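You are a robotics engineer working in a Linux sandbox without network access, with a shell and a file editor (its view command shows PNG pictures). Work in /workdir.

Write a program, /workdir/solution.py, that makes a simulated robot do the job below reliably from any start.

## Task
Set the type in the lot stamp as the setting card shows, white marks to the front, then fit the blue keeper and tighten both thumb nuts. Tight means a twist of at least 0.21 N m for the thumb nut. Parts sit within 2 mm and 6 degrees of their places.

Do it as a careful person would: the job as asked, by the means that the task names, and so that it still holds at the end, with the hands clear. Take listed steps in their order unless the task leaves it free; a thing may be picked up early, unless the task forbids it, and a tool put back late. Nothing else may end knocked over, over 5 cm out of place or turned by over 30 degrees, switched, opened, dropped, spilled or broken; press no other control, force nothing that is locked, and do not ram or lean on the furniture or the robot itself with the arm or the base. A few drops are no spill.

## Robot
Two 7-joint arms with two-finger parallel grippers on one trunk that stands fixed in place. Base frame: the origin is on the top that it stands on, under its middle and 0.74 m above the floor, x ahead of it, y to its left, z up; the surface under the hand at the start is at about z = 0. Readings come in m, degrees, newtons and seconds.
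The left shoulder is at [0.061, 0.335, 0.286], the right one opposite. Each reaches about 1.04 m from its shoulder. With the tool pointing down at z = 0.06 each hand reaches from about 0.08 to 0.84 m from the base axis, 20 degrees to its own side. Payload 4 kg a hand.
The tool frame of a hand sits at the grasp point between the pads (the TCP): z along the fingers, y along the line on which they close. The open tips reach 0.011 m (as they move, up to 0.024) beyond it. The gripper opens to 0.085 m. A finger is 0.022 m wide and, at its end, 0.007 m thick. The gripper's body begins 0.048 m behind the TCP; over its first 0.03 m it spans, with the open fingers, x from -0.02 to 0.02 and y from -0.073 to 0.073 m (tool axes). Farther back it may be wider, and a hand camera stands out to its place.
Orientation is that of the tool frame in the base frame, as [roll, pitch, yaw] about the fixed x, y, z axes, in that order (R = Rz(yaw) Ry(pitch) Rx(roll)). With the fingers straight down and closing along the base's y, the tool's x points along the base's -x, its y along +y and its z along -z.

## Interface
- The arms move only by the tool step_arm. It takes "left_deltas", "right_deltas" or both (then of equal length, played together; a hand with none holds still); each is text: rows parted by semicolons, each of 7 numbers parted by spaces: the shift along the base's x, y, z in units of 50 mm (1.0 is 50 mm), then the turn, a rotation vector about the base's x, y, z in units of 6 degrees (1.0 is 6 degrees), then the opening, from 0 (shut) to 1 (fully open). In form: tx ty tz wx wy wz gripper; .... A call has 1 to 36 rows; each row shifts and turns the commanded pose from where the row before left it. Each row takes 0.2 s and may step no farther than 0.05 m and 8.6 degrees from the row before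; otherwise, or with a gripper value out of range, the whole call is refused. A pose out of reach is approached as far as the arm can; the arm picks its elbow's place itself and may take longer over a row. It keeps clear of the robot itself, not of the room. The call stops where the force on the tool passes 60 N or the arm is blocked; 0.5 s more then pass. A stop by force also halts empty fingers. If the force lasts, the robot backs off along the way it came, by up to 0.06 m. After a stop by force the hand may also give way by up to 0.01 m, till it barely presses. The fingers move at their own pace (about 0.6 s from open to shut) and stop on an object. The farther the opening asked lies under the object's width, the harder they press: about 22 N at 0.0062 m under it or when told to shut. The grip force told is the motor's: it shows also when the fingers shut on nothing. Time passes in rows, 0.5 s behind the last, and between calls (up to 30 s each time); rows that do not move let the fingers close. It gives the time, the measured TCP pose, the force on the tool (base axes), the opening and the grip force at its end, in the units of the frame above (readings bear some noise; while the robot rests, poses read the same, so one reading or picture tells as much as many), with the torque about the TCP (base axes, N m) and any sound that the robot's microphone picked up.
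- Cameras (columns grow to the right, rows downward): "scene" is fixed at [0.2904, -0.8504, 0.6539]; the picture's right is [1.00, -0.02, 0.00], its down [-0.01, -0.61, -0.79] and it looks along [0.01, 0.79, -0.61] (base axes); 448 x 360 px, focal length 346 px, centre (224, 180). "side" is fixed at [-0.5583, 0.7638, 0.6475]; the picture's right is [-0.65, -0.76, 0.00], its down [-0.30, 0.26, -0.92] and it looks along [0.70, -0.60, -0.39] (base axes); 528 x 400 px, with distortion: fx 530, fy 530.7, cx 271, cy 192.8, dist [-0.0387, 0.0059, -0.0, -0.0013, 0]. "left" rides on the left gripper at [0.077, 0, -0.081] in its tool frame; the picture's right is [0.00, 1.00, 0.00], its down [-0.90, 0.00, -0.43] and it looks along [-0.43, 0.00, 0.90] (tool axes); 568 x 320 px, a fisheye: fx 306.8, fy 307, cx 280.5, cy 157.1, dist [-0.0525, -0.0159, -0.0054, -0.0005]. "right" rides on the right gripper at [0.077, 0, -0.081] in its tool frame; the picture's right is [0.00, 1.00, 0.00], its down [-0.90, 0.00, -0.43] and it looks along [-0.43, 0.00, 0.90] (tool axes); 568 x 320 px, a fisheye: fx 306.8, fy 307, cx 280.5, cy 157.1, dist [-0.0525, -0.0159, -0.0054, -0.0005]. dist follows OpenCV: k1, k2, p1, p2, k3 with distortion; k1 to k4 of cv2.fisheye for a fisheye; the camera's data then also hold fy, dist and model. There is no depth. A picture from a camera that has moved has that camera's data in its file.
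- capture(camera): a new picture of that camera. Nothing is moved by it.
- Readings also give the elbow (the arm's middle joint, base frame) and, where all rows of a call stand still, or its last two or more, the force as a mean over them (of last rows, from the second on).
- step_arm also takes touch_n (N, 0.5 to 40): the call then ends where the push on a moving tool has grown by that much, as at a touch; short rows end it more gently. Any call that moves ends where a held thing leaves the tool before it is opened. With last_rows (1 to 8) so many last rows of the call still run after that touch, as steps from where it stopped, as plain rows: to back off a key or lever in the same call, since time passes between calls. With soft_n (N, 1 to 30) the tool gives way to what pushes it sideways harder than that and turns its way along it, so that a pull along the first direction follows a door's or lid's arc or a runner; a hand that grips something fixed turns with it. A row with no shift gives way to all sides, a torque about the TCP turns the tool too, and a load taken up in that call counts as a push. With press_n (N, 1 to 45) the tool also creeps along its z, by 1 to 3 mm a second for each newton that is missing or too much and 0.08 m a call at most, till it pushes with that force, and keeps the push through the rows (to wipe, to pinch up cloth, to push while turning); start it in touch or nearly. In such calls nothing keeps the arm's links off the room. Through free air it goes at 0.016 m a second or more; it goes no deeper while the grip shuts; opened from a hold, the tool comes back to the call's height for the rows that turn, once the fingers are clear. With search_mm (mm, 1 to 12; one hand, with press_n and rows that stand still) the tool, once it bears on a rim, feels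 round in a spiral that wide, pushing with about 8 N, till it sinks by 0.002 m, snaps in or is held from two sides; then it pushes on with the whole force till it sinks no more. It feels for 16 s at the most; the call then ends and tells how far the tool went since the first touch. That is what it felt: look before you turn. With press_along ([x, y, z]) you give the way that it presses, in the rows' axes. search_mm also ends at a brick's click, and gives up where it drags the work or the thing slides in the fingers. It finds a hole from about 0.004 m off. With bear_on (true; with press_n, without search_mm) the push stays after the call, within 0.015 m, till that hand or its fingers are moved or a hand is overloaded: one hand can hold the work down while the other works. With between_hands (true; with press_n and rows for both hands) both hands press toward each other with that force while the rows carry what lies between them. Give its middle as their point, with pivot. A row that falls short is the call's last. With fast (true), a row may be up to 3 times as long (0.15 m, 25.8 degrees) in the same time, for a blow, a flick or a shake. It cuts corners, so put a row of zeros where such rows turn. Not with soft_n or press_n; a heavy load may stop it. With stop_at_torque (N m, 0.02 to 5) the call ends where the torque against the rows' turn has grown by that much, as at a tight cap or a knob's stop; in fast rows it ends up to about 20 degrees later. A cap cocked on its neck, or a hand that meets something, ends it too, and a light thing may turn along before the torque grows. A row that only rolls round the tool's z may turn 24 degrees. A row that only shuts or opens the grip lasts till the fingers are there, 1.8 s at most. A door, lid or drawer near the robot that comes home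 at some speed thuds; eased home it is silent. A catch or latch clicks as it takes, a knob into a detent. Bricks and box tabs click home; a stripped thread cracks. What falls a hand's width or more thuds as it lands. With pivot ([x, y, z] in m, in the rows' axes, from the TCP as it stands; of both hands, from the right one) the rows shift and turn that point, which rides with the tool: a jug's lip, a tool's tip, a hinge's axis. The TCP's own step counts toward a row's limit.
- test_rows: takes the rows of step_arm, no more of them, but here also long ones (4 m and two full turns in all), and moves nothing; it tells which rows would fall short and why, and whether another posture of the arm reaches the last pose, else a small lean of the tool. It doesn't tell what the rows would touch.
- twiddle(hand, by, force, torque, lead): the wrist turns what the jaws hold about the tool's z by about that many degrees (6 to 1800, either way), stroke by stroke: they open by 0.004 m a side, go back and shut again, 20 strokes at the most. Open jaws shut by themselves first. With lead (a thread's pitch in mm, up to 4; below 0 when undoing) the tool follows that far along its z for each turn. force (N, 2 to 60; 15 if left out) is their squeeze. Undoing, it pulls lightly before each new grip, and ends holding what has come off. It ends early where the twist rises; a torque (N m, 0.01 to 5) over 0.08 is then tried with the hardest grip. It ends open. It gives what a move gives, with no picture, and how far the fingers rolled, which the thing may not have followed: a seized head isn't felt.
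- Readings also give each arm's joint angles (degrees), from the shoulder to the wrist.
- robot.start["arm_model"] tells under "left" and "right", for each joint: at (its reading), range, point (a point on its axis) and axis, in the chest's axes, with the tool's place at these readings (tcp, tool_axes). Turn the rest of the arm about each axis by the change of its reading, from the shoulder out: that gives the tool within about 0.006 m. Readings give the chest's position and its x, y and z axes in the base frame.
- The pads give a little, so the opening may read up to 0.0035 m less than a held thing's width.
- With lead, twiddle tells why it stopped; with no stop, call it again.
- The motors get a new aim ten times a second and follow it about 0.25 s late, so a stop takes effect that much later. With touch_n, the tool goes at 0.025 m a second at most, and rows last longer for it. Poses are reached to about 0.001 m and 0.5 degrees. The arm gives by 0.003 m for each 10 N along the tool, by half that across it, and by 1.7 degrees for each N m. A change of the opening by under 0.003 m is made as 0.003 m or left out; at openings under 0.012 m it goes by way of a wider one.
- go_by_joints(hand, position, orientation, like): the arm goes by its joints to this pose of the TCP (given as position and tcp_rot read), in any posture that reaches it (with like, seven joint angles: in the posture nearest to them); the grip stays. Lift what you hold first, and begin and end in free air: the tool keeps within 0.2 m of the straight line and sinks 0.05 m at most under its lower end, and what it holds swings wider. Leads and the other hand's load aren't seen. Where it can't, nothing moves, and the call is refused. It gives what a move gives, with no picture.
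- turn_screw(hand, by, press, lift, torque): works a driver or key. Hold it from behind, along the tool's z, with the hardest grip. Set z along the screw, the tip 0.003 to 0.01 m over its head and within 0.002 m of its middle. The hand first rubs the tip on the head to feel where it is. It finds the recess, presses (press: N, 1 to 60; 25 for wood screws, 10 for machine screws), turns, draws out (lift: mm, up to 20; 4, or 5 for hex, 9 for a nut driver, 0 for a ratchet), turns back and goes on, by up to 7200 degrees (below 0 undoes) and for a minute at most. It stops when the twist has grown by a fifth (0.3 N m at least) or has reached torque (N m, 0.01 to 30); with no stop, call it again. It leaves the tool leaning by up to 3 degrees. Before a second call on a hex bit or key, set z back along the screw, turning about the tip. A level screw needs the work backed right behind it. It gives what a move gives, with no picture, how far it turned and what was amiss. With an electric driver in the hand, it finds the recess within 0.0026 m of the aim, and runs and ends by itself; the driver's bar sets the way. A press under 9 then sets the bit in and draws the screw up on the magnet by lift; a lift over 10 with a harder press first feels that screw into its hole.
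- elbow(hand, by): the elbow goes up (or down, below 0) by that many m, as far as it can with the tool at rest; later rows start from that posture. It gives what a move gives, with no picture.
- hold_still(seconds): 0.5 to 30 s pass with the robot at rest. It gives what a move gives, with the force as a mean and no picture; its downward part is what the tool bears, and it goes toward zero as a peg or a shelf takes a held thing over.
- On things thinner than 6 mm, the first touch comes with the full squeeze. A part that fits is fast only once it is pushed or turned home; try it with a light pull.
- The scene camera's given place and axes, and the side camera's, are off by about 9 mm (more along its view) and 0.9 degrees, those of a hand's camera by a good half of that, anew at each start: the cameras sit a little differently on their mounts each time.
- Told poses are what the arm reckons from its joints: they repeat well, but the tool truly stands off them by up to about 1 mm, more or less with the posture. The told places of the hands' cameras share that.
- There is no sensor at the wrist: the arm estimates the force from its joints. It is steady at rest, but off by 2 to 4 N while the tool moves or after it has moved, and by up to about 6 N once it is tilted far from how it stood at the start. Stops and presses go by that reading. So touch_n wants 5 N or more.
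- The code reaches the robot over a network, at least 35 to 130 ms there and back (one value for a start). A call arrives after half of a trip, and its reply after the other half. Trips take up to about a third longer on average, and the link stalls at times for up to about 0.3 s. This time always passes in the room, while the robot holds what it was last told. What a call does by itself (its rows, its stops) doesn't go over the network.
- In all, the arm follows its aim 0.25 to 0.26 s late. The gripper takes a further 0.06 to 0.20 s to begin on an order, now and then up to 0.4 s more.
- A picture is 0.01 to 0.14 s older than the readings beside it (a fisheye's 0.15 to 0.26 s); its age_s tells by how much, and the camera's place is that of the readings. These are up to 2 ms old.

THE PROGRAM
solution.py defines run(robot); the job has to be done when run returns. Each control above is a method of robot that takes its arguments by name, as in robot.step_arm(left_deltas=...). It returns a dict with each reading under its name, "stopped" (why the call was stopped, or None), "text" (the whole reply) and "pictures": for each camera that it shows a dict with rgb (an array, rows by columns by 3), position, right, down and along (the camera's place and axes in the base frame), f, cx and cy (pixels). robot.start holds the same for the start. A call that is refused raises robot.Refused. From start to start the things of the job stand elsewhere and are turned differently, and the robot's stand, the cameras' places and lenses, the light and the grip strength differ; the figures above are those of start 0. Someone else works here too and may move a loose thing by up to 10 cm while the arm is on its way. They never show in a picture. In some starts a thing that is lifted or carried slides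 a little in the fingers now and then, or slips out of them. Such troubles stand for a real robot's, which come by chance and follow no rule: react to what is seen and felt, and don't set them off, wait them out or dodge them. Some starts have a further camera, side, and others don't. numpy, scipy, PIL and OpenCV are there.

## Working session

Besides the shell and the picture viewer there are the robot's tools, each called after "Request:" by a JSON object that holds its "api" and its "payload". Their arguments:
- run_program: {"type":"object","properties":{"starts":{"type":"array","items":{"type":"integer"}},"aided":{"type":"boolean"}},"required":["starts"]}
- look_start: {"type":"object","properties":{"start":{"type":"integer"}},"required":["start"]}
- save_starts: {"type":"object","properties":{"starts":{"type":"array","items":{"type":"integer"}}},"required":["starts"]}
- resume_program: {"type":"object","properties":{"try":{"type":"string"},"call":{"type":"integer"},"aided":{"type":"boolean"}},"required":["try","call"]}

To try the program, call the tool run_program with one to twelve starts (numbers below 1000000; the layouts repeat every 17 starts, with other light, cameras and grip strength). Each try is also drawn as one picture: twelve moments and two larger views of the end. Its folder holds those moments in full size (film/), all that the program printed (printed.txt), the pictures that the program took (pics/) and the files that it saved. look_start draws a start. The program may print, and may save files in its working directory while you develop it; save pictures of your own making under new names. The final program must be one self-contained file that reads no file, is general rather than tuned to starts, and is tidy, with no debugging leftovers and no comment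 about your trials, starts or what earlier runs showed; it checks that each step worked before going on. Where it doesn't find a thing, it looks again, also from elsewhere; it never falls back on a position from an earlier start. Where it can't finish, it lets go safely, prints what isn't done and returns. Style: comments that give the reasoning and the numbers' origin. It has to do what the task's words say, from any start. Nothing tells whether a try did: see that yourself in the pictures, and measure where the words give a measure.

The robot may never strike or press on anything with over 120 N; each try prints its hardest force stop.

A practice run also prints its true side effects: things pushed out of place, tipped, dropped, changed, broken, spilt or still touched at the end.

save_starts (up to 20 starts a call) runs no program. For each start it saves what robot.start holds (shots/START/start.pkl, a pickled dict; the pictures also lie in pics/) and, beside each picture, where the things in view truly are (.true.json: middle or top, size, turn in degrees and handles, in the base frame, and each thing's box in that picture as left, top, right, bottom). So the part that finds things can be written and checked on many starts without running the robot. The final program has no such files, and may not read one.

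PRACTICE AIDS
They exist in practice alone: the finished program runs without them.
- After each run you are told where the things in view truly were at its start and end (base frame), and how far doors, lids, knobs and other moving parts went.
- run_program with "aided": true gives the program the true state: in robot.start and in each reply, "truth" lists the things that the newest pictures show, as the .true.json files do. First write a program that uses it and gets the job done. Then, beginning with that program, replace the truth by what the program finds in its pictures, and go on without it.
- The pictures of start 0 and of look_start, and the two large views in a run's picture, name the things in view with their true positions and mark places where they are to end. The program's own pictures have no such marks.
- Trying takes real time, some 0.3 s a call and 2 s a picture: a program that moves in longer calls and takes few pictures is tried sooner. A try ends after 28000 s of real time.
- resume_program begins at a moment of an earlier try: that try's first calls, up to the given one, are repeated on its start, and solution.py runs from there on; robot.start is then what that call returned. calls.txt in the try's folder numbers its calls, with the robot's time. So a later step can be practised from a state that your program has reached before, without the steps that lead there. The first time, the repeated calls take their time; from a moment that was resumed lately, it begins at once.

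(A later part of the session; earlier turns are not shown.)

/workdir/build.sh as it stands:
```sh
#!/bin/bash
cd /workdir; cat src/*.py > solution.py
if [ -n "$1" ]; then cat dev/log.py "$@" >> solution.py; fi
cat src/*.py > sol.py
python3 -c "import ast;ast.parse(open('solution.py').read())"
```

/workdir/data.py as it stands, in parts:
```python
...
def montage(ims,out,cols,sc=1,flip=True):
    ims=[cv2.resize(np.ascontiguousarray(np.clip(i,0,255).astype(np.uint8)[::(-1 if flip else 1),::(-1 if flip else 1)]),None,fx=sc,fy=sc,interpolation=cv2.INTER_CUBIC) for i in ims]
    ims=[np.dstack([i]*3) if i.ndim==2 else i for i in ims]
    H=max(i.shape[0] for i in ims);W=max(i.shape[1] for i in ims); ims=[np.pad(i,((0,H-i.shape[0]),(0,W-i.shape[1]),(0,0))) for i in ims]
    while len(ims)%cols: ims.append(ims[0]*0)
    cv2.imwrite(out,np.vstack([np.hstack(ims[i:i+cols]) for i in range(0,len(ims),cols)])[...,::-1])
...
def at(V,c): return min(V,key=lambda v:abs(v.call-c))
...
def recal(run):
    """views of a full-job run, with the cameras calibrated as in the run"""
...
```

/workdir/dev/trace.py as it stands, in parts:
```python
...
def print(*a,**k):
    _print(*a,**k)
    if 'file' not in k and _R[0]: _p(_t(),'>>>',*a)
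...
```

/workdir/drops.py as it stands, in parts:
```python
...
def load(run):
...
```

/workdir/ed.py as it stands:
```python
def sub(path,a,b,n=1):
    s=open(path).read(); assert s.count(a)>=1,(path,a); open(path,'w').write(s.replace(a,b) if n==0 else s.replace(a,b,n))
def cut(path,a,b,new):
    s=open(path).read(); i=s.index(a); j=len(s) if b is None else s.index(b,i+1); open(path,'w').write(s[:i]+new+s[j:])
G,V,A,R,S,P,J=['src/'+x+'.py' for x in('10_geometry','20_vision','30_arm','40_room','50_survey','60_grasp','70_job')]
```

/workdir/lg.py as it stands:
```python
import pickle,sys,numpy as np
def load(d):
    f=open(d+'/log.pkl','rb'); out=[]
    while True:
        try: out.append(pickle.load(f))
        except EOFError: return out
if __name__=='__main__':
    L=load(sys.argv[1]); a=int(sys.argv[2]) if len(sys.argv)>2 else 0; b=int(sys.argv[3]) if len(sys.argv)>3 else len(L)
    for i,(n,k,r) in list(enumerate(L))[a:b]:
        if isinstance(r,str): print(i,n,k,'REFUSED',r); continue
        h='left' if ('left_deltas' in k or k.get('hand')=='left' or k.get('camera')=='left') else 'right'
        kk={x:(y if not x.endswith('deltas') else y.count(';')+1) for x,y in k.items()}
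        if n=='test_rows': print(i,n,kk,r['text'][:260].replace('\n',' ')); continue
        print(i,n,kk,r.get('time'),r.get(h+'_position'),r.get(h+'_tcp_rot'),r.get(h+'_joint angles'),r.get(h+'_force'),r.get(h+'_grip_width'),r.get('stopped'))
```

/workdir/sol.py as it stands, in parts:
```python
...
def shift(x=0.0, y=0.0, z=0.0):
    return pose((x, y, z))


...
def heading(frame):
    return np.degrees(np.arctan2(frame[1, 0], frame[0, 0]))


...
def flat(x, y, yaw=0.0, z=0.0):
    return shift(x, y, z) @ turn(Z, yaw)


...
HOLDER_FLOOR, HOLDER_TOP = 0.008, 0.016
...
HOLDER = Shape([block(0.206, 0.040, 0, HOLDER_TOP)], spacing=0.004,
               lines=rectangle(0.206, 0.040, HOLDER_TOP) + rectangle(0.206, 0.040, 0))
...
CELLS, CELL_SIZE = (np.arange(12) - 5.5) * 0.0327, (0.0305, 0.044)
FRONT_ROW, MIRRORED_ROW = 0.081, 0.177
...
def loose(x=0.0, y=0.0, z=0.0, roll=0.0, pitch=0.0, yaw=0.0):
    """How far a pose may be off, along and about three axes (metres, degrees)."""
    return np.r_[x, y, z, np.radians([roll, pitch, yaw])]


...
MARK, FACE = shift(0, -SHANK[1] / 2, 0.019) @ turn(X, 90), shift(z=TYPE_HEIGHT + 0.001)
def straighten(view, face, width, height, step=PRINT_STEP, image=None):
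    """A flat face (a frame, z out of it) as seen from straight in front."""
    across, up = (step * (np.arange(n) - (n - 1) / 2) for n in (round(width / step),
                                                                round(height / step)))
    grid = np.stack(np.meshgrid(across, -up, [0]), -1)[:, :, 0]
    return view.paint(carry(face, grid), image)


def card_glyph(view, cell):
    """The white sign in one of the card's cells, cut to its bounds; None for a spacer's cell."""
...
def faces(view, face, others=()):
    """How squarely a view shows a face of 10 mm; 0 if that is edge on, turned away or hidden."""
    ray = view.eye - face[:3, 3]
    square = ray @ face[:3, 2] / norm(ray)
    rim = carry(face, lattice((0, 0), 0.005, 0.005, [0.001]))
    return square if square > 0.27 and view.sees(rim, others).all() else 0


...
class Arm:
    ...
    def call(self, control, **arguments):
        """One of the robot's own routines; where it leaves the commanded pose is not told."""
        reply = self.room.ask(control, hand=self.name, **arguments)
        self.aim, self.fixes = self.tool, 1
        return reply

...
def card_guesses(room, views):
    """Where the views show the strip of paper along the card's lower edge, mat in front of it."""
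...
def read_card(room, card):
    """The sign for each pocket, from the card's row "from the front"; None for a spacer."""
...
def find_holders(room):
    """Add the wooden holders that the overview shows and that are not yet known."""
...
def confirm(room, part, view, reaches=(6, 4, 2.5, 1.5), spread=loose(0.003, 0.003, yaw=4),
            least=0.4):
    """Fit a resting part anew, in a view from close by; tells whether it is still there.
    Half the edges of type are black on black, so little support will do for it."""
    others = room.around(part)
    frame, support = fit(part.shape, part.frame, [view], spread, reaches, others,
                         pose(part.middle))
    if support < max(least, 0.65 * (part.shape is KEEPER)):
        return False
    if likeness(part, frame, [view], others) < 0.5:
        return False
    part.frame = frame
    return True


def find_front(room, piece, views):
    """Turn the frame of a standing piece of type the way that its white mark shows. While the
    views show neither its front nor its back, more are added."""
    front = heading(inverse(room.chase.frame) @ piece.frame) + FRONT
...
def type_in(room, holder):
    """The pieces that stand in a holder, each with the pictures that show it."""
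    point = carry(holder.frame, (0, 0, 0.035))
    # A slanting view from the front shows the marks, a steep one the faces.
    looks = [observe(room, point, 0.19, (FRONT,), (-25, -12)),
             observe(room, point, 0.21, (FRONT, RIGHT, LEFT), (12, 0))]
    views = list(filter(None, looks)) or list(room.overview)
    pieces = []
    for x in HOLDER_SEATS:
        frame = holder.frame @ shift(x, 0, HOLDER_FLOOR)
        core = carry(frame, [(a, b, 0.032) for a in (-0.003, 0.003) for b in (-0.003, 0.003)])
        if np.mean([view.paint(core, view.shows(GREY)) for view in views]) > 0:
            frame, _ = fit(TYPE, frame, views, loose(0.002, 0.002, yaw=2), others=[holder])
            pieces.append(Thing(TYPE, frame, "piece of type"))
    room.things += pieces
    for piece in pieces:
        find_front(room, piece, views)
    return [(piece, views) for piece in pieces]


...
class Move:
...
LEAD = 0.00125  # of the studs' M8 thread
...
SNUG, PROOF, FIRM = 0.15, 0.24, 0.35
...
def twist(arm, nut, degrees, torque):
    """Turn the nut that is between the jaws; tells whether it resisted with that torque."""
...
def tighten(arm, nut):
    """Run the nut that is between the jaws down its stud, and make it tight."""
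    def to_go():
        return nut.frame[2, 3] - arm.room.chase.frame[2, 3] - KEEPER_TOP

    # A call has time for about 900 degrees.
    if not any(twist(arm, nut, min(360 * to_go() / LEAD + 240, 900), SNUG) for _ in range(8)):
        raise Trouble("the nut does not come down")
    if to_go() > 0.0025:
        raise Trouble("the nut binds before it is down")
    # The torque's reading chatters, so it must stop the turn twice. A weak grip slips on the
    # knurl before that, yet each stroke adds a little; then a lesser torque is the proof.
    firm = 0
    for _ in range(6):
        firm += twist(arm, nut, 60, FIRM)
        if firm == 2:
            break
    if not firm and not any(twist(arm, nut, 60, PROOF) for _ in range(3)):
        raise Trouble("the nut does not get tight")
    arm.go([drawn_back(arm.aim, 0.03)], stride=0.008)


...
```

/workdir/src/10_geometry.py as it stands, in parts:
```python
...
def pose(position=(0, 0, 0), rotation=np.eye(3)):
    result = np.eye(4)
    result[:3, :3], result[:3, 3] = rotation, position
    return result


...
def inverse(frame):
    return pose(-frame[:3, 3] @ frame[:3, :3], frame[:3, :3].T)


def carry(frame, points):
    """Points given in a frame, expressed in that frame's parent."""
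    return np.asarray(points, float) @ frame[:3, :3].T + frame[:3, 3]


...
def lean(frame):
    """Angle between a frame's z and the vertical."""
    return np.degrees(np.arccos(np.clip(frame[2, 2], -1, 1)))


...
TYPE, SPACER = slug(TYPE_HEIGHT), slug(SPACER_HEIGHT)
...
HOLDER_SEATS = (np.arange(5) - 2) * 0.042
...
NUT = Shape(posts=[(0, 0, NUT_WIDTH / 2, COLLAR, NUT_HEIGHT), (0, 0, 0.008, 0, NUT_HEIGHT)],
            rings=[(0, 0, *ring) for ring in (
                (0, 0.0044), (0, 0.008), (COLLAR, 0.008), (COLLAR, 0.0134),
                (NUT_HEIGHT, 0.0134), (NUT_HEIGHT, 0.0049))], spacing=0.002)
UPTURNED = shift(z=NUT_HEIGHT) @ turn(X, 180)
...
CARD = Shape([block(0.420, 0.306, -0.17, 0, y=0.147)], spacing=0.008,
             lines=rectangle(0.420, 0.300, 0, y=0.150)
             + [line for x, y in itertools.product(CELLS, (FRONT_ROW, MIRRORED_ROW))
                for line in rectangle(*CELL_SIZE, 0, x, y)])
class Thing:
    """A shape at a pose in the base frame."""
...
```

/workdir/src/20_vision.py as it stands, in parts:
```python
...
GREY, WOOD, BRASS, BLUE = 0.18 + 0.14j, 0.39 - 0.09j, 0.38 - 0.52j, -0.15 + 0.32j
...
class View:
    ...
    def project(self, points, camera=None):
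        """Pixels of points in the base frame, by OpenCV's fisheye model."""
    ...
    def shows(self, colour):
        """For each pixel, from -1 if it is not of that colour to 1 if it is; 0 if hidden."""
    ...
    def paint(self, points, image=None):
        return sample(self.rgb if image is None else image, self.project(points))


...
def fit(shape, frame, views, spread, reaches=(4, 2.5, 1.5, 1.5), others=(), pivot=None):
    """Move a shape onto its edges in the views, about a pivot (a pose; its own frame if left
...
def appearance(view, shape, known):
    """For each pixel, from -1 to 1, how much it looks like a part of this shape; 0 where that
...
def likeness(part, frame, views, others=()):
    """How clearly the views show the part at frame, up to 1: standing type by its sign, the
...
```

View /workdir/m.png

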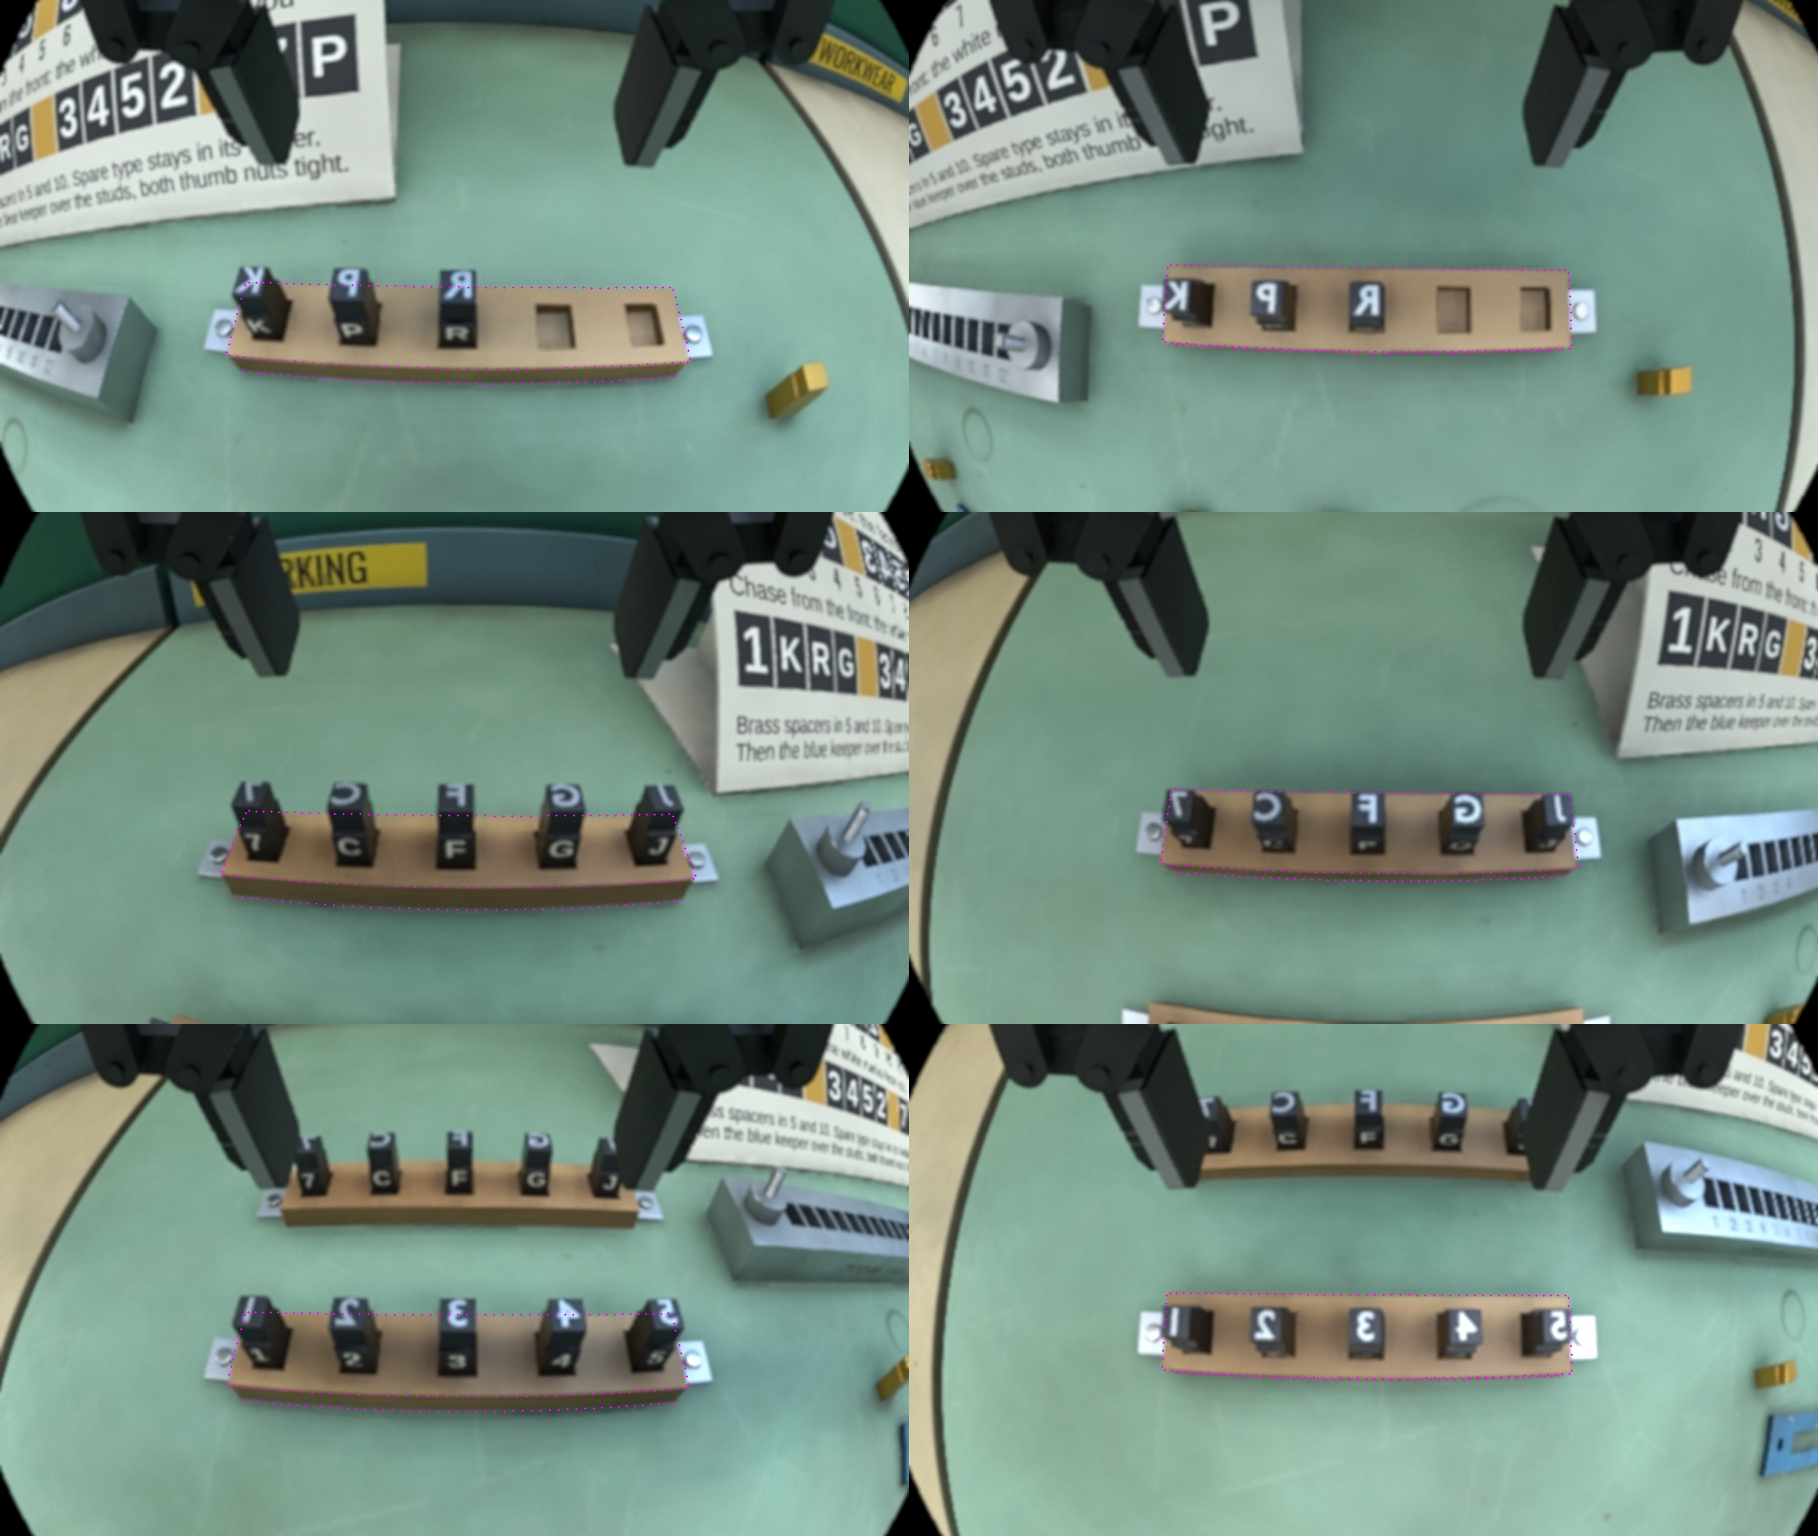

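```bash
cd /workdir && grep -h " scores " runs/03[3-9]*/trace.txt runs/04*/trace.txt | sed 's/.*scores//' | head -60; du -sh runs; df -h /workdir | tail -1
```

```text
 [0.86 0.93 0.81 0.91 0.94 0.88 0.92 0.91 0.89 0.95] margins [0.06 0.2  0.1  0.14 0.26 0.19 0.26 0.3  0.2  0.1 ]
 [0.83 0.92 0.82 0.9  0.9  0.87 0.9  0.87 0.93 0.9 ] margins [0.05 0.23 0.12 0.1  0.28 0.27 0.26 0.28 0.27 0.11]
 [0.84 0.93 0.86 0.92 0.91 0.87 0.9  0.88 0.93 0.91] margins [0.09 0.23 0.13 0.14 0.27 0.24 0.22 0.27 0.25 0.07]
 [0.86 0.91 0.83 0.89 0.91 0.88 0.9  0.89 0.92 0.92] margins [0.04 0.2  0.11 0.14 0.21 0.18 0.22 0.24 0.19 0.11]
 [0.86 0.87 0.89 0.9  0.9  0.9  0.85 0.88 0.88 0.93] margins [0.15 0.12 0.13 0.17 0.18 0.21 0.17 0.18 0.17 0.06]
 [0.87 0.92 0.74 0.92 0.92 0.89 0.89 0.9  0.93 0.91] margins [0.13 0.2  0.01 0.14 0.23 0.23 0.23 0.27 0.27 0.01]
 [0.83 0.88 0.86 0.91 0.84 0.87 0.79 0.8  0.85 0.9 ] margins [0.08 0.17 0.11 0.14 0.15 0.2  0.11 0.13 0.15 0.05]
 [0.88 0.91 0.84 0.93 0.92 0.89 0.88 0.89 0.93 0.93] margins [0.12 0.25 0.1  0.14 0.21 0.2  0.21 0.24 0.26 0.08]
 [0.88 0.9  0.9  0.9  0.93 0.9  0.91 0.9  0.92 0.92] margins [0.15 0.2  0.14 0.13 0.19 0.2  0.22 0.21 0.23 0.06]
 [0.89 0.93 0.87 0.92 0.93 0.9  0.92 0.9  0.94 0.93] margins [0.17 0.26 0.12 0.11 0.23 0.24 0.26 0.29 0.28 0.07]
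 [0.88 0.91 0.9  0.91 0.93 0.91 0.88 0.9  0.92 0.93] margins [0.16 0.21 0.13 0.11 0.2  0.2  0.18 0.2  0.23 0.07]
 [0.76 0.64 0.39 0.7  0.85 0.49 0.52 0.48 0.64 0.75 0.88 0.75] margins [0.02 0.01 0.01 0.02 0.   0.01 0.01 0.   0.01 0.   0.01 0.  ]
 [0.76 0.64 0.39 0.7  0.85 0.49 0.52 0.48 0.64 0.75 0.88 0.75] margins [0.02 0.01 0.01 0.02 0.   0.01 0.01 0.   0.01 0.   0.01 0.  ]
 [0.76 0.64 0.39 0.7  0.85 0.49 0.52 0.48 0.64 0.75 0.88 0.75] margins [0.02 0.01 0.01 0.02 0.   0.01 0.01 0.   0.01 0.   0.01 0.  ]
 [0.76 0.64 0.39 0.7  0.85 0.49 0.52 0.48 0.64 0.75 0.88 0.75] margins [0.02 0.01 0.01 0.02 0.   0.01 0.01 0.   0.01 0.   0.01 0.  ]
 [0.76 0.64 0.39 0.7  0.85 0.49 0.52 0.48 0.64 0.75 0.88 0.75] margins [0.02 0.01 0.01 0.02 0.   0.01 0.01 0.   0.01 0.   0.01 0.  ]
 [0.76 0.64 0.39 0.7  0.85 0.49 0.52 0.48 0.64 0.75 0.88 0.75] margins [0.02 0.01 0.01 0.02 0.   0.01 0.01 0.   0.01 0.   0.01 0.  ]
 [0.76 0.64 0.39 0.7  0.85 0.49 0.52 0.48 0.64 0.75 0.88 0.75] margins [0.02 0.01 0.01 0.02 0.   0.01 0.01 0.   0.01 0.   0.01 0.  ]
 [0.76 0.64 0.39 0.7  0.85 0.49 0.52 0.48 0.64 0.75 0.88 0.75] margins [0.02 0.01 0.01 0.02 0.   0.01 0.01 0.   0.01 0.   0.01 0.  ]
 [0.76 0.64 0.39 0.7  0.85 0.49 0.52 0.48 0.64 0.75 0.88 0.75] margins [0.02 0.01 0.01 0.02 0.   0.01 0.01 0.   0.01 0.   0.01 0.  ]
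 [0.76 0.64 0.39 0.7  0.85 0.49 0.52 0.48 0.64 0.75 0.88 0.75] margins [0.02 0.01 0.01 0.02 0.   0.01 0.01 0.   0.01 0.   0.01 0.  ]
 [0.76 0.64 0.39 0.7  0.85 0.49 0.52 0.48 0.64 0.75 0.88 0.75] margins [0.02 0.01 0.01 0.02 0.   0.01 0.01 0.   0.01 0.   0.01 0.  ]
 [0.76 0.64 0.39 0.7  0.85 0.49 0.52 0.48 0.64 0.75 0.88 0.75] margins [0.02 0.01 0.01 0.02 0.   0.01 0.01 0.   0.01 0.   0.01 0.  ]
 [0.76 0.64 0.39 0.7  0.85 0.49 0.52 0.48 0.64 0.75 0.88 0.75] margins [0.02 0.01 0.01 0.02 0.   0.01 0.01 0.   0.01 0.   0.01 0.  ]
 [0.88 0.89 0.91 0.92 0.94 0.93 0.91 0.9  0.92 0.94] margins [0.12 0.15 0.14 0.16 0.2  0.22 0.21 0.2  0.2  0.07]
 [0.91 0.88 0.82 0.92 0.93 0.91 0.91 0.91 0.92 0.93] margins [0.13 0.13 0.05 0.14 0.19 0.23 0.22 0.21 0.2  0.06]
 [0.88 0.92 0.91 0.92 0.94 0.91 0.92 0.91 0.93 0.93] margins [0.16 0.24 0.15 0.16 0.23 0.25 0.23 0.26 0.25 0.09]
 [0.88 0.92 0.89 0.92 0.92 0.91 0.9  0.92 0.92 0.93] margins [0.14 0.23 0.17 0.14 0.21 0.23 0.21 0.24 0.22 0.1 ]
 [0.89 0.93 0.87 0.93 0.92 0.88 0.93 0.91 0.94 0.92] margins [0.14 0.26 0.14 0.1  0.23 0.2  0.25 0.26 0.27 0.09]
 [0.88 0.92 0.89 0.92 0.93 0.9  0.92 0.91 0.92 0.94] margins [0.16 0.24 0.14 0.12 0.21 0.23 0.22 0.26 0.25 0.08]
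 [0.88 0.91 0.9  0.91 0.9  0.9  0.88 0.87 0.9  0.92] margins [0.15 0.19 0.13 0.1  0.19 0.24 0.19 0.19 0.21 0.07]
 [0.9  0.93 0.9  0.94 0.94 0.91 0.92 0.92 0.95 0.94] margins [0.12 0.22 0.13 0.13 0.22 0.23 0.24 0.26 0.27 0.07]
 [0.9  0.88 0.89 0.92 0.94 0.92 0.91 0.91 0.92 0.95] margins [0.13 0.14 0.12 0.13 0.2  0.22 0.2  0.21 0.2  0.07]
 [0.89 0.93 0.88 0.93 0.94 0.91 0.91 0.92 0.94 0.93] margins [0.12 0.24 0.13 0.16 0.24 0.22 0.22 0.26 0.27 0.07]
 [0.85 0.87 0.87 0.91 0.9  0.9  0.85 0.89 0.85 0.93] margins [0.1  0.14 0.1  0.11 0.16 0.22 0.15 0.2  0.15 0.06]
 [0.9  0.89 0.88 0.9  0.92 0.91 0.91 0.91 0.93 0.92] margins [0.16 0.19 0.14 0.13 0.19 0.23 0.24 0.21 0.23 0.07]
 [0.9  0.91 0.89 0.93 0.93 0.9  0.89 0.89 0.92 0.93] margins [0.19 0.2  0.15 0.14 0.23 0.21 0.19 0.21 0.21 0.08]
 [0.9  0.88 0.88 0.91 0.93 0.91 0.9  0.91 0.92 0.92] margins [0.13 0.15 0.1  0.14 0.2  0.22 0.21 0.22 0.22 0.06]
 [0.89 0.91 0.89 0.93 0.92 0.91 0.9  0.91 0.93 0.94] margins [0.13 0.22 0.15 0.13 0.2  0.2  0.21 0.23 0.23 0.1 ]
 [0.87 0.88 0.83 0.91 0.92 0.93 0.87 0.9  0.9  0.88] margins [0.14 0.16 0.   0.17 0.18 0.21 0.21 0.19 0.19 0.  ]
 [0.88 0.92 0.9  0.93 0.91 0.91 0.93 0.91 0.94 0.94] margins [0.12 0.25 0.14 0.14 0.2  0.23 0.23 0.25 0.25 0.1 ]
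 [0.87 0.86 0.89 0.91 0.93 0.9  0.83 0.88 0.87 0.91] margins [0.12 0.15 0.14 0.14 0.15 0.21 0.14 0.15 0.17 0.06]
 [0.89 0.9  0.89 0.91 0.92 0.91 0.9  0.91 0.92 0.92] margins [0.14 0.18 0.11 0.14 0.19 0.21 0.2  0.22 0.22 0.06]
6.3G	runs
/dev/vda        252G  8.2G   73G  11% /
```

```bash
cd /workdir && grep " scores " runs/03[3-9]*/trace.txt runs/04*/trace.txt | awk '{print $1,$5,$6,$7,$8}' | uniq | sort -k4 | head -12; for d in runs/*/; do [ -f $d/log.pkl ] && echo -n "$(basename $d) "; done
```

```text
runs/037_start26/trace.txt: [0.76 0.64 0.39 0.7
runs/036_start19/trace.txt: [0.87 0.92 0.74 0.92
runs/035_start1/trace.txt: [0.86 0.93 0.81 0.91
runs/035_start10/trace.txt: [0.83 0.92 0.82 0.9
runs/037_start30/trace.txt: [0.91 0.88 0.82 0.92
runs/035_start3/trace.txt: [0.86 0.91 0.83 0.89
runs/041_start0/trace.txt: [0.87 0.88 0.83 0.91
runs/036_start28/trace.txt: [0.88 0.91 0.84 0.93
runs/036_start21/trace.txt: [0.83 0.88 0.86 0.91
runs/035_start16/trace.txt: [0.84 0.93 0.86 0.92
runs/040_start21/trace.txt: [0.85 0.87 0.87 0.91
runs/037_start23/trace.txt: [0.89 0.93 0.87 0.92
007_start10 007_start12 008_start0 008_start10 009_start1 009_start10 009_start11 010_start1 010_start10 010_start11 010_start12 010_start13 010_start16 010_start6 010_start9 011_start10 011_start11 011_start9 012_start3 013_start2 013_start3 014_start2 015_start2 016_start2 017_start2 018_start2 019_start2 020_start2 021_start2 026_start2 026_start3 027_start0 027_start1 027_start2 027_start3 028_start0 028_start2 029_start5 029_start6 029_start7 029_start8 030_start1 030_start10 030_start11 030_start16 031_start0 031_start1 031_start11 031_start3 035_start1 035_start10 035_start16 035_start3 036_start0 036_start19 036_start21 036_start28 037_start22 037_start23 037_start24 037_start26 037_start29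 037_start30 037_start31 037_start32 039_start23 039_start25 039_start26 039_start27 039_start29 040_start19 040_start21 040_start22 040_start24 040_start30 040_start32 041_start0 041_start19 041_start21 041_start22 
```

```bash
cd /workdir && cat > e.py <<'E'
from ed import *
sub(S,'''        core = carry(frame, [(a, b, 0.032) for a in (-0.003, 0.003) for b in (-0.003, 0.003)])
        if np.mean([view.paint(core, view.shows(GREY)) for view in views]) > 0:
''','''        # A full seat gives over 0.4, an empty one under -0.9.
        if np.mean([view.paint(carry(frame, TYPE.core), image)
                    for view, image in zip(views, images)]) > -0.25:
''')
sub(S,'''    pieces = []
    for x in HOLDER_SEATS:''','''    images, pieces = [appearance(view, TYPE, ()) for view in views], []
    for x in HOLDER_SEATS:''')
sub(S,'''    if likeness(part, frame, [view], others) < 0.5:
        return False
    part.frame = frame
''','''    if likeness(part, frame, [view], others) < 0.5:
        return False
    # The upright outline fits a nut either way up, but only an upturned one shows its collar:
    # that outline then has a support of over 0.8, and otherwise of 0.55 at most.
    if part.shape is NUT and lean(frame) < 10:
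        if fit(NUT, frame @ UPTURNED, [view], spread, reaches, others, pose(part.middle))[1] > 0.7:
            return False
    part.frame = frame
''')
sub(J,'''    if not any(twist(arm, nut, min(360 * to_go() / LEAD + 240, 900), SNUG) for _ in range(8)):''',
'''    if not any(twist(arm, nut, np.clip(360 * to_go() / LEAD, 0, 660) + 240, SNUG)
               for _ in range(8)):''')
E
python3 e.py && ./build.sh dev/trace.py && mkdir -p gl && cat > mkgl.py <<'E'
from data import *
import sys,pickle,sol
run=sys.argv[1]
room,V,F=recal(run)
tr=open(f'runs/{run}/trace.txt').read().split('\n'); call=lambda key:int([l for l in tr if key in l][0].split('#')[1].split()[0])
k,s=call(' find_keeper '),call(' scores '); downs=[int(l.split('#')[1].split()[0]) for l in tr if ' look_down ' in l]
room.overview=[at(V,c) for c in downs if c<=s]; room.things=[room.chase]
card=Thing(CARD,card_guesses(room,room.overview[:4])[0]); cv=[v for v in V if v.call<=k+1 and v not in room.overview][-1]
sol.observe=lambda *a,**k:cv
glyphs=read_card(room,card)
W=[v for v in V if k<v.call<=s+1]; out=[]
for h in find_holders(room):
    P=carry(h.frame,(0,0,.035)); vs=[v for v in W if norm(v.project(P)-v.centre)<60 and norm(v.eye-P)<.25]
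    it=iter(vs+[None]*9); sol.observe=lambda *a,**k:next(it)
    for p,views in type_in(room,h):
        x,y=carry(inverse(F),p.frame[:3,3])[:2]
        out.append(('KPR??'[round((x-.216)/.042)] if x>0 else ('12345' if y<-.03 else '7CFGJ')[round((x+.384)/.042)],p.frame,views))
for a in room.arms: a.room=None
print(run,''.join(o[0] for o in out),[len(o[2]) for o in out],sum(g is None for g in glyphs))
pickle.dump((cv,card.frame,out),open(f'gl/{run}.pkl','wb'))
E
export OMP_NUM_THREADS=1 OPENBLAS_NUM_THREADS=1; time (ls -d runs/02[7-9]* runs/03[0-79]* runs/04* | xargs -n1 basename | xargs -P2 -n1 python3 mkgl.py 2>&1 | grep -v "^  " | tail -70)
```

```text
Traceback (most recent call last):
IndexError: list index out of range
Traceback (most recent call last):
StopIteration
027_start2 KPR7CFGJ12345 [2, 2, 2, 2, 2, 2, 2, 2, 2, 2, 2, 2, 2] 2
027_start3 KPR123457CFGJ [2, 2, 2, 2, 2, 2, 2, 2, 2, 2, 2, 2, 2] 2
028_start0 KPR7CFGJ12345 [2, 2, 2, 2, 2, 2, 2, 2, 2, 2, 2, 2, 2] 2
028_start2 KPR7CFGJ12345 [2, 2, 2, 2, 2, 2, 2, 2, 2, 2, 2, 2, 2] 2
029_start5 KPR7CFGJ12345 [2, 2, 2, 2, 2, 2, 2, 2, 2, 2, 2, 2, 2] 2
029_start6 KPR7CFGJ12345 [2, 2, 2, 2, 2, 2, 2, 2, 2, 2, 2, 2, 2] 2
029_start7 KPR123457CFGJ [2, 2, 2, 2, 2, 2, 2, 2, 2, 2, 2, 2, 2] 2
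029_start8 KPR123457CFGJ [2, 2, 2, 2, 2, 2, 2, 2, 2, 2, 2, 2, 2] 2
Traceback (most recent call last):
StopIteration
030_start10 KPR7CFGJ12345 [2, 2, 2, 2, 2, 2, 2, 2, 2, 2, 2, 2, 2] 2
030_start11 KPR7CFGJ12345 [2, 2, 2, 2, 2, 2, 2, 2, 2, 2, 2, 2, 2] 2
030_start16 KPR7CFGJ12345 [2, 2, 2, 2, 2, 2, 2, 2, 2, 2, 2, 2, 2] 2
Traceback (most recent call last):
StopIteration
031_start0 KPR7CFGJ12345 [2, 2, 2, 2, 2, 2, 2, 2, 2, 2, 2, 2, 2] 2
031_start3 KPR123457CFGJ [2, 2, 2, 2, 2, 2, 2, 2, 2, 2, 2, 2, 2] 2
031_start11 KPR7CFGJ12345 [2, 2, 2, 2, 2, 2, 2, 2, 2, 2, 2, 2, 2] 2
Traceback (most recent call last):
FileNotFoundError: [Errno 2] No such file or directory: 'runs/032_start0/log.pkl'
Traceback (most recent call last):
FileNotFoundError: [Errno 2] No such file or directory: 'runs/033_start0/log.pkl'
Traceback (most recent call last):
FileNotFoundError: [Errno 2] No such file or directory: 'runs/034_start0/log.pkl'
Traceback (most recent call last):
StopIteration
035_start10 KPR7CFGJ12345 [2, 2, 2, 2, 2, 2, 2, 2, 2, 2, 2, 2, 2] 2
035_start16 KPR7CFGJ12345 [2, 2, 2, 2, 2, 2, 2, 2, 2, 2, 2, 2, 2] 2
035_start3 KPR123457CFGJ [2, 2, 2, 2, 2, 2, 2, 2, 2, 2, 2, 2, 2] 2
036_start0 KPR7CFGJ12345 [2, 2, 2, 2, 2, 2, 2, 2, 2, 2, 2, 2, 2] 2
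036_start19 KPR123457CFGJ [2, 2, 2, 2, 2, 2, 2, 2, 2, 2, 2, 2, 2] 2
036_start21 KPR123457CFGJ [2, 2, 2, 3, 3, 3, 3, 3, 2, 2, 2, 2, 2] 2
036_start28 KPR7CFGJ12345 [2, 2, 2, 2, 2, 2, 2, 2, 2, 2, 2, 2, 2] 2
037_start22 KPR7CFGJ12345 [2, 2, 2, 2, 2, 2, 2, 2, 2, 2, 2, 2, 2] 2
037_start23 KPR7CFGJ12345 [2, 2, 2, 2, 2, 2, 2, 2, 2, 2, 2, 2, 2] 2
037_start24 KPR7CFGJ12345 [2, 2, 2, 2, 2, 2, 2, 2, 2, 2, 2, 2, 2] 2
037_start26 KPR7CFGJ12345 [2, 2, 2, 2, 2, 2, 2, 2, 2, 2, 2, 2, 2] 2
037_start29 KPR123457CFGJ [2, 2, 2, 2, 2, 2, 2, 2, 2, 2, 2, 2, 2] 2
037_start30 KPR7CFGJ12345 [2, 2, 2, 2, 2, 2, 2, 2, 2, 2, 2, 2, 2] 2
037_start31 KPR7CFGJ12345 [2, 2, 2, 2, 2, 2, 2, 2, 2, 2, 2, 2, 2] 2
037_start32 KPR7CFGJ12345 [2, 2, 2, 2, 2, 2, 2, 2, 2, 2, 2, 2, 2] 2
039_start25 KPR7CFGJ12345 [2, 2, 2, 2, 2, 2, 2, 2, 2, 2, 2, 2, 2] 2
039_start23 KPR7CFGJ12345 [2, 2, 2, 2, 2, 2, 2, 2, 2, 2, 2, 2, 2] 2
039_start26 KPR7CFGJ12345 [2, 2, 2, 2, 2, 2, 2, 2, 2, 2, 2, 2, 2] 2
039_start27 KPR7CFGJ12345 [2, 2, 2, 2, 2, 2, 2, 2, 2, 2, 2, 2, 2] 2
040_start19 KPR123457CFGJ [2, 2, 2, 2, 2, 2, 2, 2, 2, 2, 2, 2, 2] 2
039_start29 KPR123457CFGJ [2, 2, 2, 2, 2, 2, 2, 2, 2, 2, 2, 2, 2] 2
040_start21 KPR123457CFGJ [2, 2, 2, 3, 3, 3, 3, 3, 2, 2, 2, 2, 2] 2
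040_start22 KPR7CFGJ12345 [2, 2, 2, 2, 2, 2, 2, 2, 2, 2, 2, 2, 2] 2
040_start24 KPR7CFGJ12345 [2, 2, 2, 2, 2, 2, 2, 2, 2, 2, 2, 2, 2] 2
040_start30 KPR7CFGJ12345 [2, 2, 2, 2, 2, 2, 2, 2, 2, 2, 2, 2, 2] 2
040_start32 KPR7CFGJ12345 [2, 2, 2, 2, 2, 2, 2, 2, 2, 2, 2, 2, 2] 2
041_start0 KPR7CFGJ12345 [2, 2, 2, 2, 2, 2, 2, 2, 2, 2, 2, 2, 2] 2
041_start19 KPR123457CFGJ [2, 2, 2, 2, 2, 2, 2, 2, 2, 2, 2, 2, 2] 2
041_start21 KPR123457CFGJ [2, 2, 2, 2, 2, 2, 2, 2, 2, 2, 2, 2, 2] 2
041_start22 KPR7CFGJ12345 [2, 2, 2, 2, 2, 2, 2, 2, 2, 2, 2, 2, 2] 2
real	2m22.663s
user	4m11.082s
sys	0m22.107s
```

```bash
cd /workdir && ls gl | wc -l && du -sh gl && cat > t48.py <<'E'
from data import *
import sol,pickle,glob
ims=[]
for run in ('036_start19','035_start10','037_start30','040_start30'):
    cv,cf,P=pickle.load(open(f'gl/{run}.pkl','rb')); G=[card_glyph(cv,cf@shift(x,FRONT_ROW)) for x in CELLS]
    D={n:(f,v) for n,f,v in P}
    for i,n in((2,'R'),(11,'P'),(11,'F'),(0,'1'),(0,'J')):
        if n in 'RP1': ims.append(cv2.resize(G[i]*255,None,fx=80/len(G[i]),fy=80/len(G[i])))
        f,vs=D[n]
        for face in (MARK,FACE):
            for v in vs:
                if faces(v,f@face): ims.append(straighten(v,f@face,.0155,.020))
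    while len(ims)%22: ims.append(ims[0]*0)
montage(ims,'m.png',22,1.4,flip=False)
E
python3 t48.py
```

```text
44
1.5G	gl
```

View /workdir/m.png

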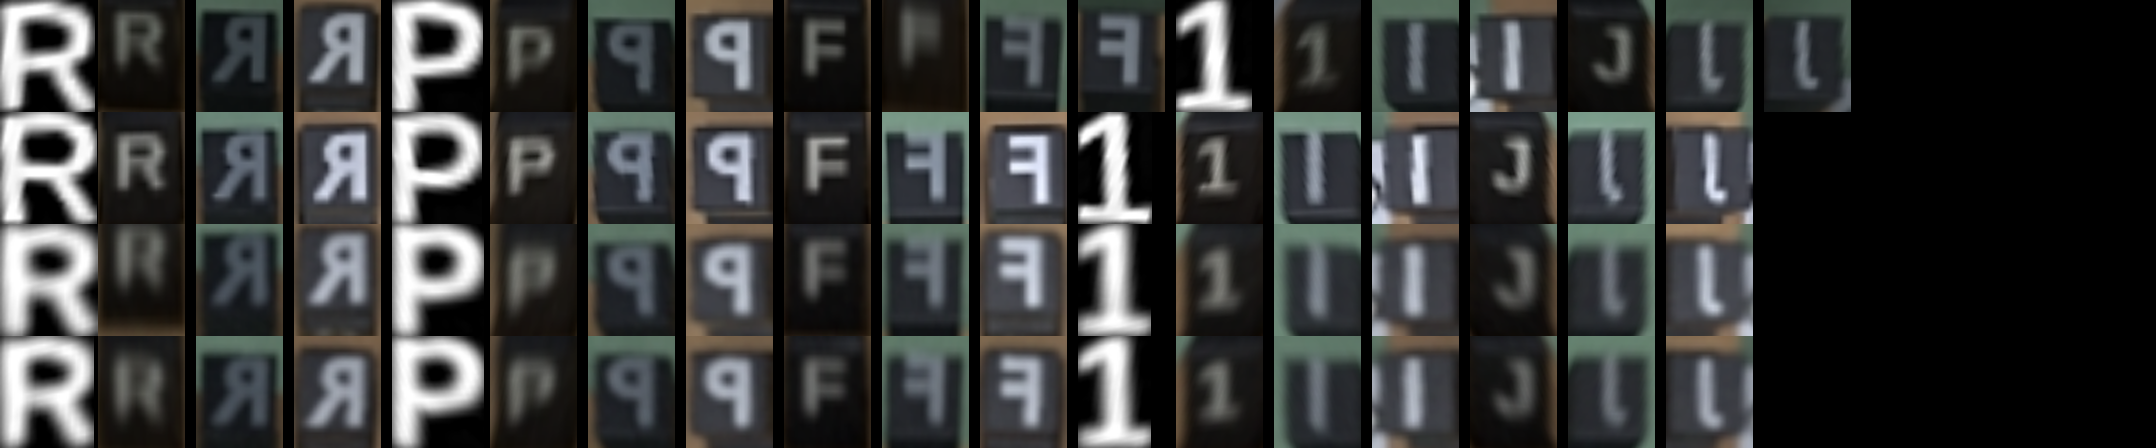

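```bash
cd /workdir && cat > t49.py <<'E'
# precompute patches with the old frames and with frames from a holder refitted close up
from data import *
import sol,pickle,glob,sys
out={}
for fn in sorted(glob.glob('gl/*.pkl')):
    cv,cf,P=pickle.load(open(fn,'rb')); G=[card_glyph(cv,cf@shift(x,FRONT_ROW)) for x in CELLS]; G=[g for g in G if g is not None]
    D={n:(f,v) for n,f,v in P}; new={}; info=[]
    for names in('KPR','12345','7CFGJ'):
        f,vs=D[names[1]]; H=f@shift(-HOLDER_SEATS[1],0,-HOLDER_FLOOR)
        a,b=D[names[0]][0][:3,3],D[names[-1]][0][:3,3]; H=flat(*H[:2,3],np.degrees(np.arctan2(*(b-a)[1::-1])))
        H=flat(*((a+b)/2)[:2],heading(H))@shift(-(HOLDER_SEATS[0]+HOLDER_SEATS[len(names)-1])/2)
        H,sup=fit(HOLDER,H,vs,loose(.003,.003,yaw=1),(6,4,2.5,1.5)); info.append('%.2f'%sup)
        for n,x in zip(names,HOLDER_SEATS):
            f0=H@shift(x,0,HOLDER_FLOOR); f1,_=fit(TYPE,f0,vs,loose(.0005,.0005,yaw=1),(2.5,1.5,1.5),others=[Thing(HOLDER,H)])
            new[n]=(f0,f1)
    d=np.array([[(inverse(new[n][0])@f)[:2,3] for f in(D[n][0],new[n][1])] for n in D])*1000
    print(fn[3:-4],*info,'old off max',np.abs(d[:,0]).max(0).round(1),'new',np.abs(d[:,1]).max(0).round(1))
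    R={}
    for n,(f,vs) in D.items():
        R[n]=[[[(straighten(v,F@face,.020,.026),faces(v,F@face),norm(v.eye-(F@face)[:3,3])) for v in vs if faces(v,F@face)] for face in(MARK,FACE)] for F in(f,*new[n])]
    out[fn[3:-4]]=(G,R)
pickle.dump(out,open('glyphs.pkl','wb'))
E
python3 t49.py
```

```text
027_start2 0.87 0.78 0.82 old off max [0.8 1.5] new [0.6 0.8]
027_start3 0.87 0.82 0.85 old off max [0.4 2.3] new [0.4 0.6]
028_start0 0.73 0.75 0.81 old off max [0.9 1.2] new [0.9 0.5]
028_start2 0.84 0.80 0.76 old off max [0.8 0.6] new [0.4 0.5]
029_start5 0.84 0.69 0.75 old off max [0.5 1.4] new [0.4 0.4]
029_start6 0.85 0.82 0.84 old off max [0.8 2.3] new [0.7 0.6]
029_start7 0.79 0.87 0.82 old off max [0.7 1.6] new [0.6 0.5]
029_start8 0.83 0.80 0.86 old off max [0.8 0.6] new [0.7 0.4]
030_start10 0.85 0.77 0.80 old off max [0.3 0.7] new [0.3 0.5]
030_start11 0.89 0.78 0.79 old off max [0.3 1.8] new [0.3 0.5]
030_start16 0.82 0.61 0.65 old off max [0.5 1.7] new [0.4 0.7]
031_start0 0.86 0.75 0.83 old off max [0.8 1.4] new [0.6 0.4]
031_start11 0.82 0.73 0.75 old off max [0.5 1.5] new [0.4 0.5]
031_start3 0.87 0.72 0.86 old off max [1.  1.2] new [0.9 0.9]
035_start10 0.84 0.77 0.76 old off max [0.8 0.8] new [0.7 0.7]
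035_start16 0.81 0.75 0.64 old off max [0.7 1.8] new [0.5 0.5]
035_start3 0.86 0.82 0.85 old off max [1.  0.9] new [0.9 0.5]
036_start0 0.89 0.76 0.77 old off max [0.9 0.9] new [0.9 0.3]
036_start19 0.80 0.74 0.78 old off max [1.  1.8] new [0.9 0.6]
036_start21 0.80 0.85 0.66 old off max [0.8 1.1] new [0.7 0.4]
036_start28 0.89 0.70 0.68 old off max [1.  1.2] new [0.6 0.6]
037_start22 0.78 0.62 0.80 old off max [1.1 1.2] new [0.9 0.7]
037_start23 0.78 0.73 0.70 old off max [0.6 1.6] new [0.5 0.6]
037_start24 0.80 0.74 0.82 old off max [0.7 0.6] new [0.6 0.5]
037_start26 0.82 0.91 0.75 old off max [0.7 0.7] new [0.7 0.5]
037_start29 0.88 0.70 0.55 old off max [0.9 1.1] new [0.7 0.5]
037_start30 0.88 0.71 0.73 old off max [0.7 2.2] new [0.6 0.7]
037_start31 0.76 0.69 0.89 old off max [0.5 0.6] new [0.5 0.5]
037_start32 0.82 0.76 0.78 old off max [0.9 1.5] new [0.6 1. ]
039_start23 0.79 0.69 0.74 old off max [0.7 1. ] new [0.6 0.6]
039_start25 0.82 0.80 0.83 old off max [1.2 1.4] new [0.8 0.6]
039_start26 0.91 0.91 0.76 old off max [0.9 0.8] new [0.9 0.5]
039_start27 0.90 0.68 0.84 old off max [0.4 2.3] new [0.3 0.5]
039_start29 0.78 0.51 0.53 old off max [1.3 1.7] new [0.8 0.7]
040_start19 0.92 0.76 0.82 old off max [0.7 0.6] new [0.5 0.4]
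040_start21 0.79 0.83 0.73 old off max [0.9 1.2] new [0.6 0.3]
040_start22 0.79 0.80 0.74 old off max [1.  1.5] new [0.8 0.7]
040_start24 0.74 0.77 0.82 old off max [1.1 0.7] new [0.9 0.6]
040_start30 0.87 0.69 0.73 old off max [0.5 2.3] new [0.5 0.6]
040_start32 0.86 0.74 0.73 old off max [1.1 1.7] new [0.7 0.6]
041_start0 0.86 0.73 0.82 old off max [1.  1.8] new [0.7 0.4]
041_start19 0.84 0.70 0.72 old off max [1.  1.9] new [0.7 0.5]
041_start21 0.72 0.69 0.65 old off max [1.1 0.5] new [0.8 0.5]
041_start22 0.80 0.73 0.80 old off max [0.7 1.8] new [0.5 0.6]
```

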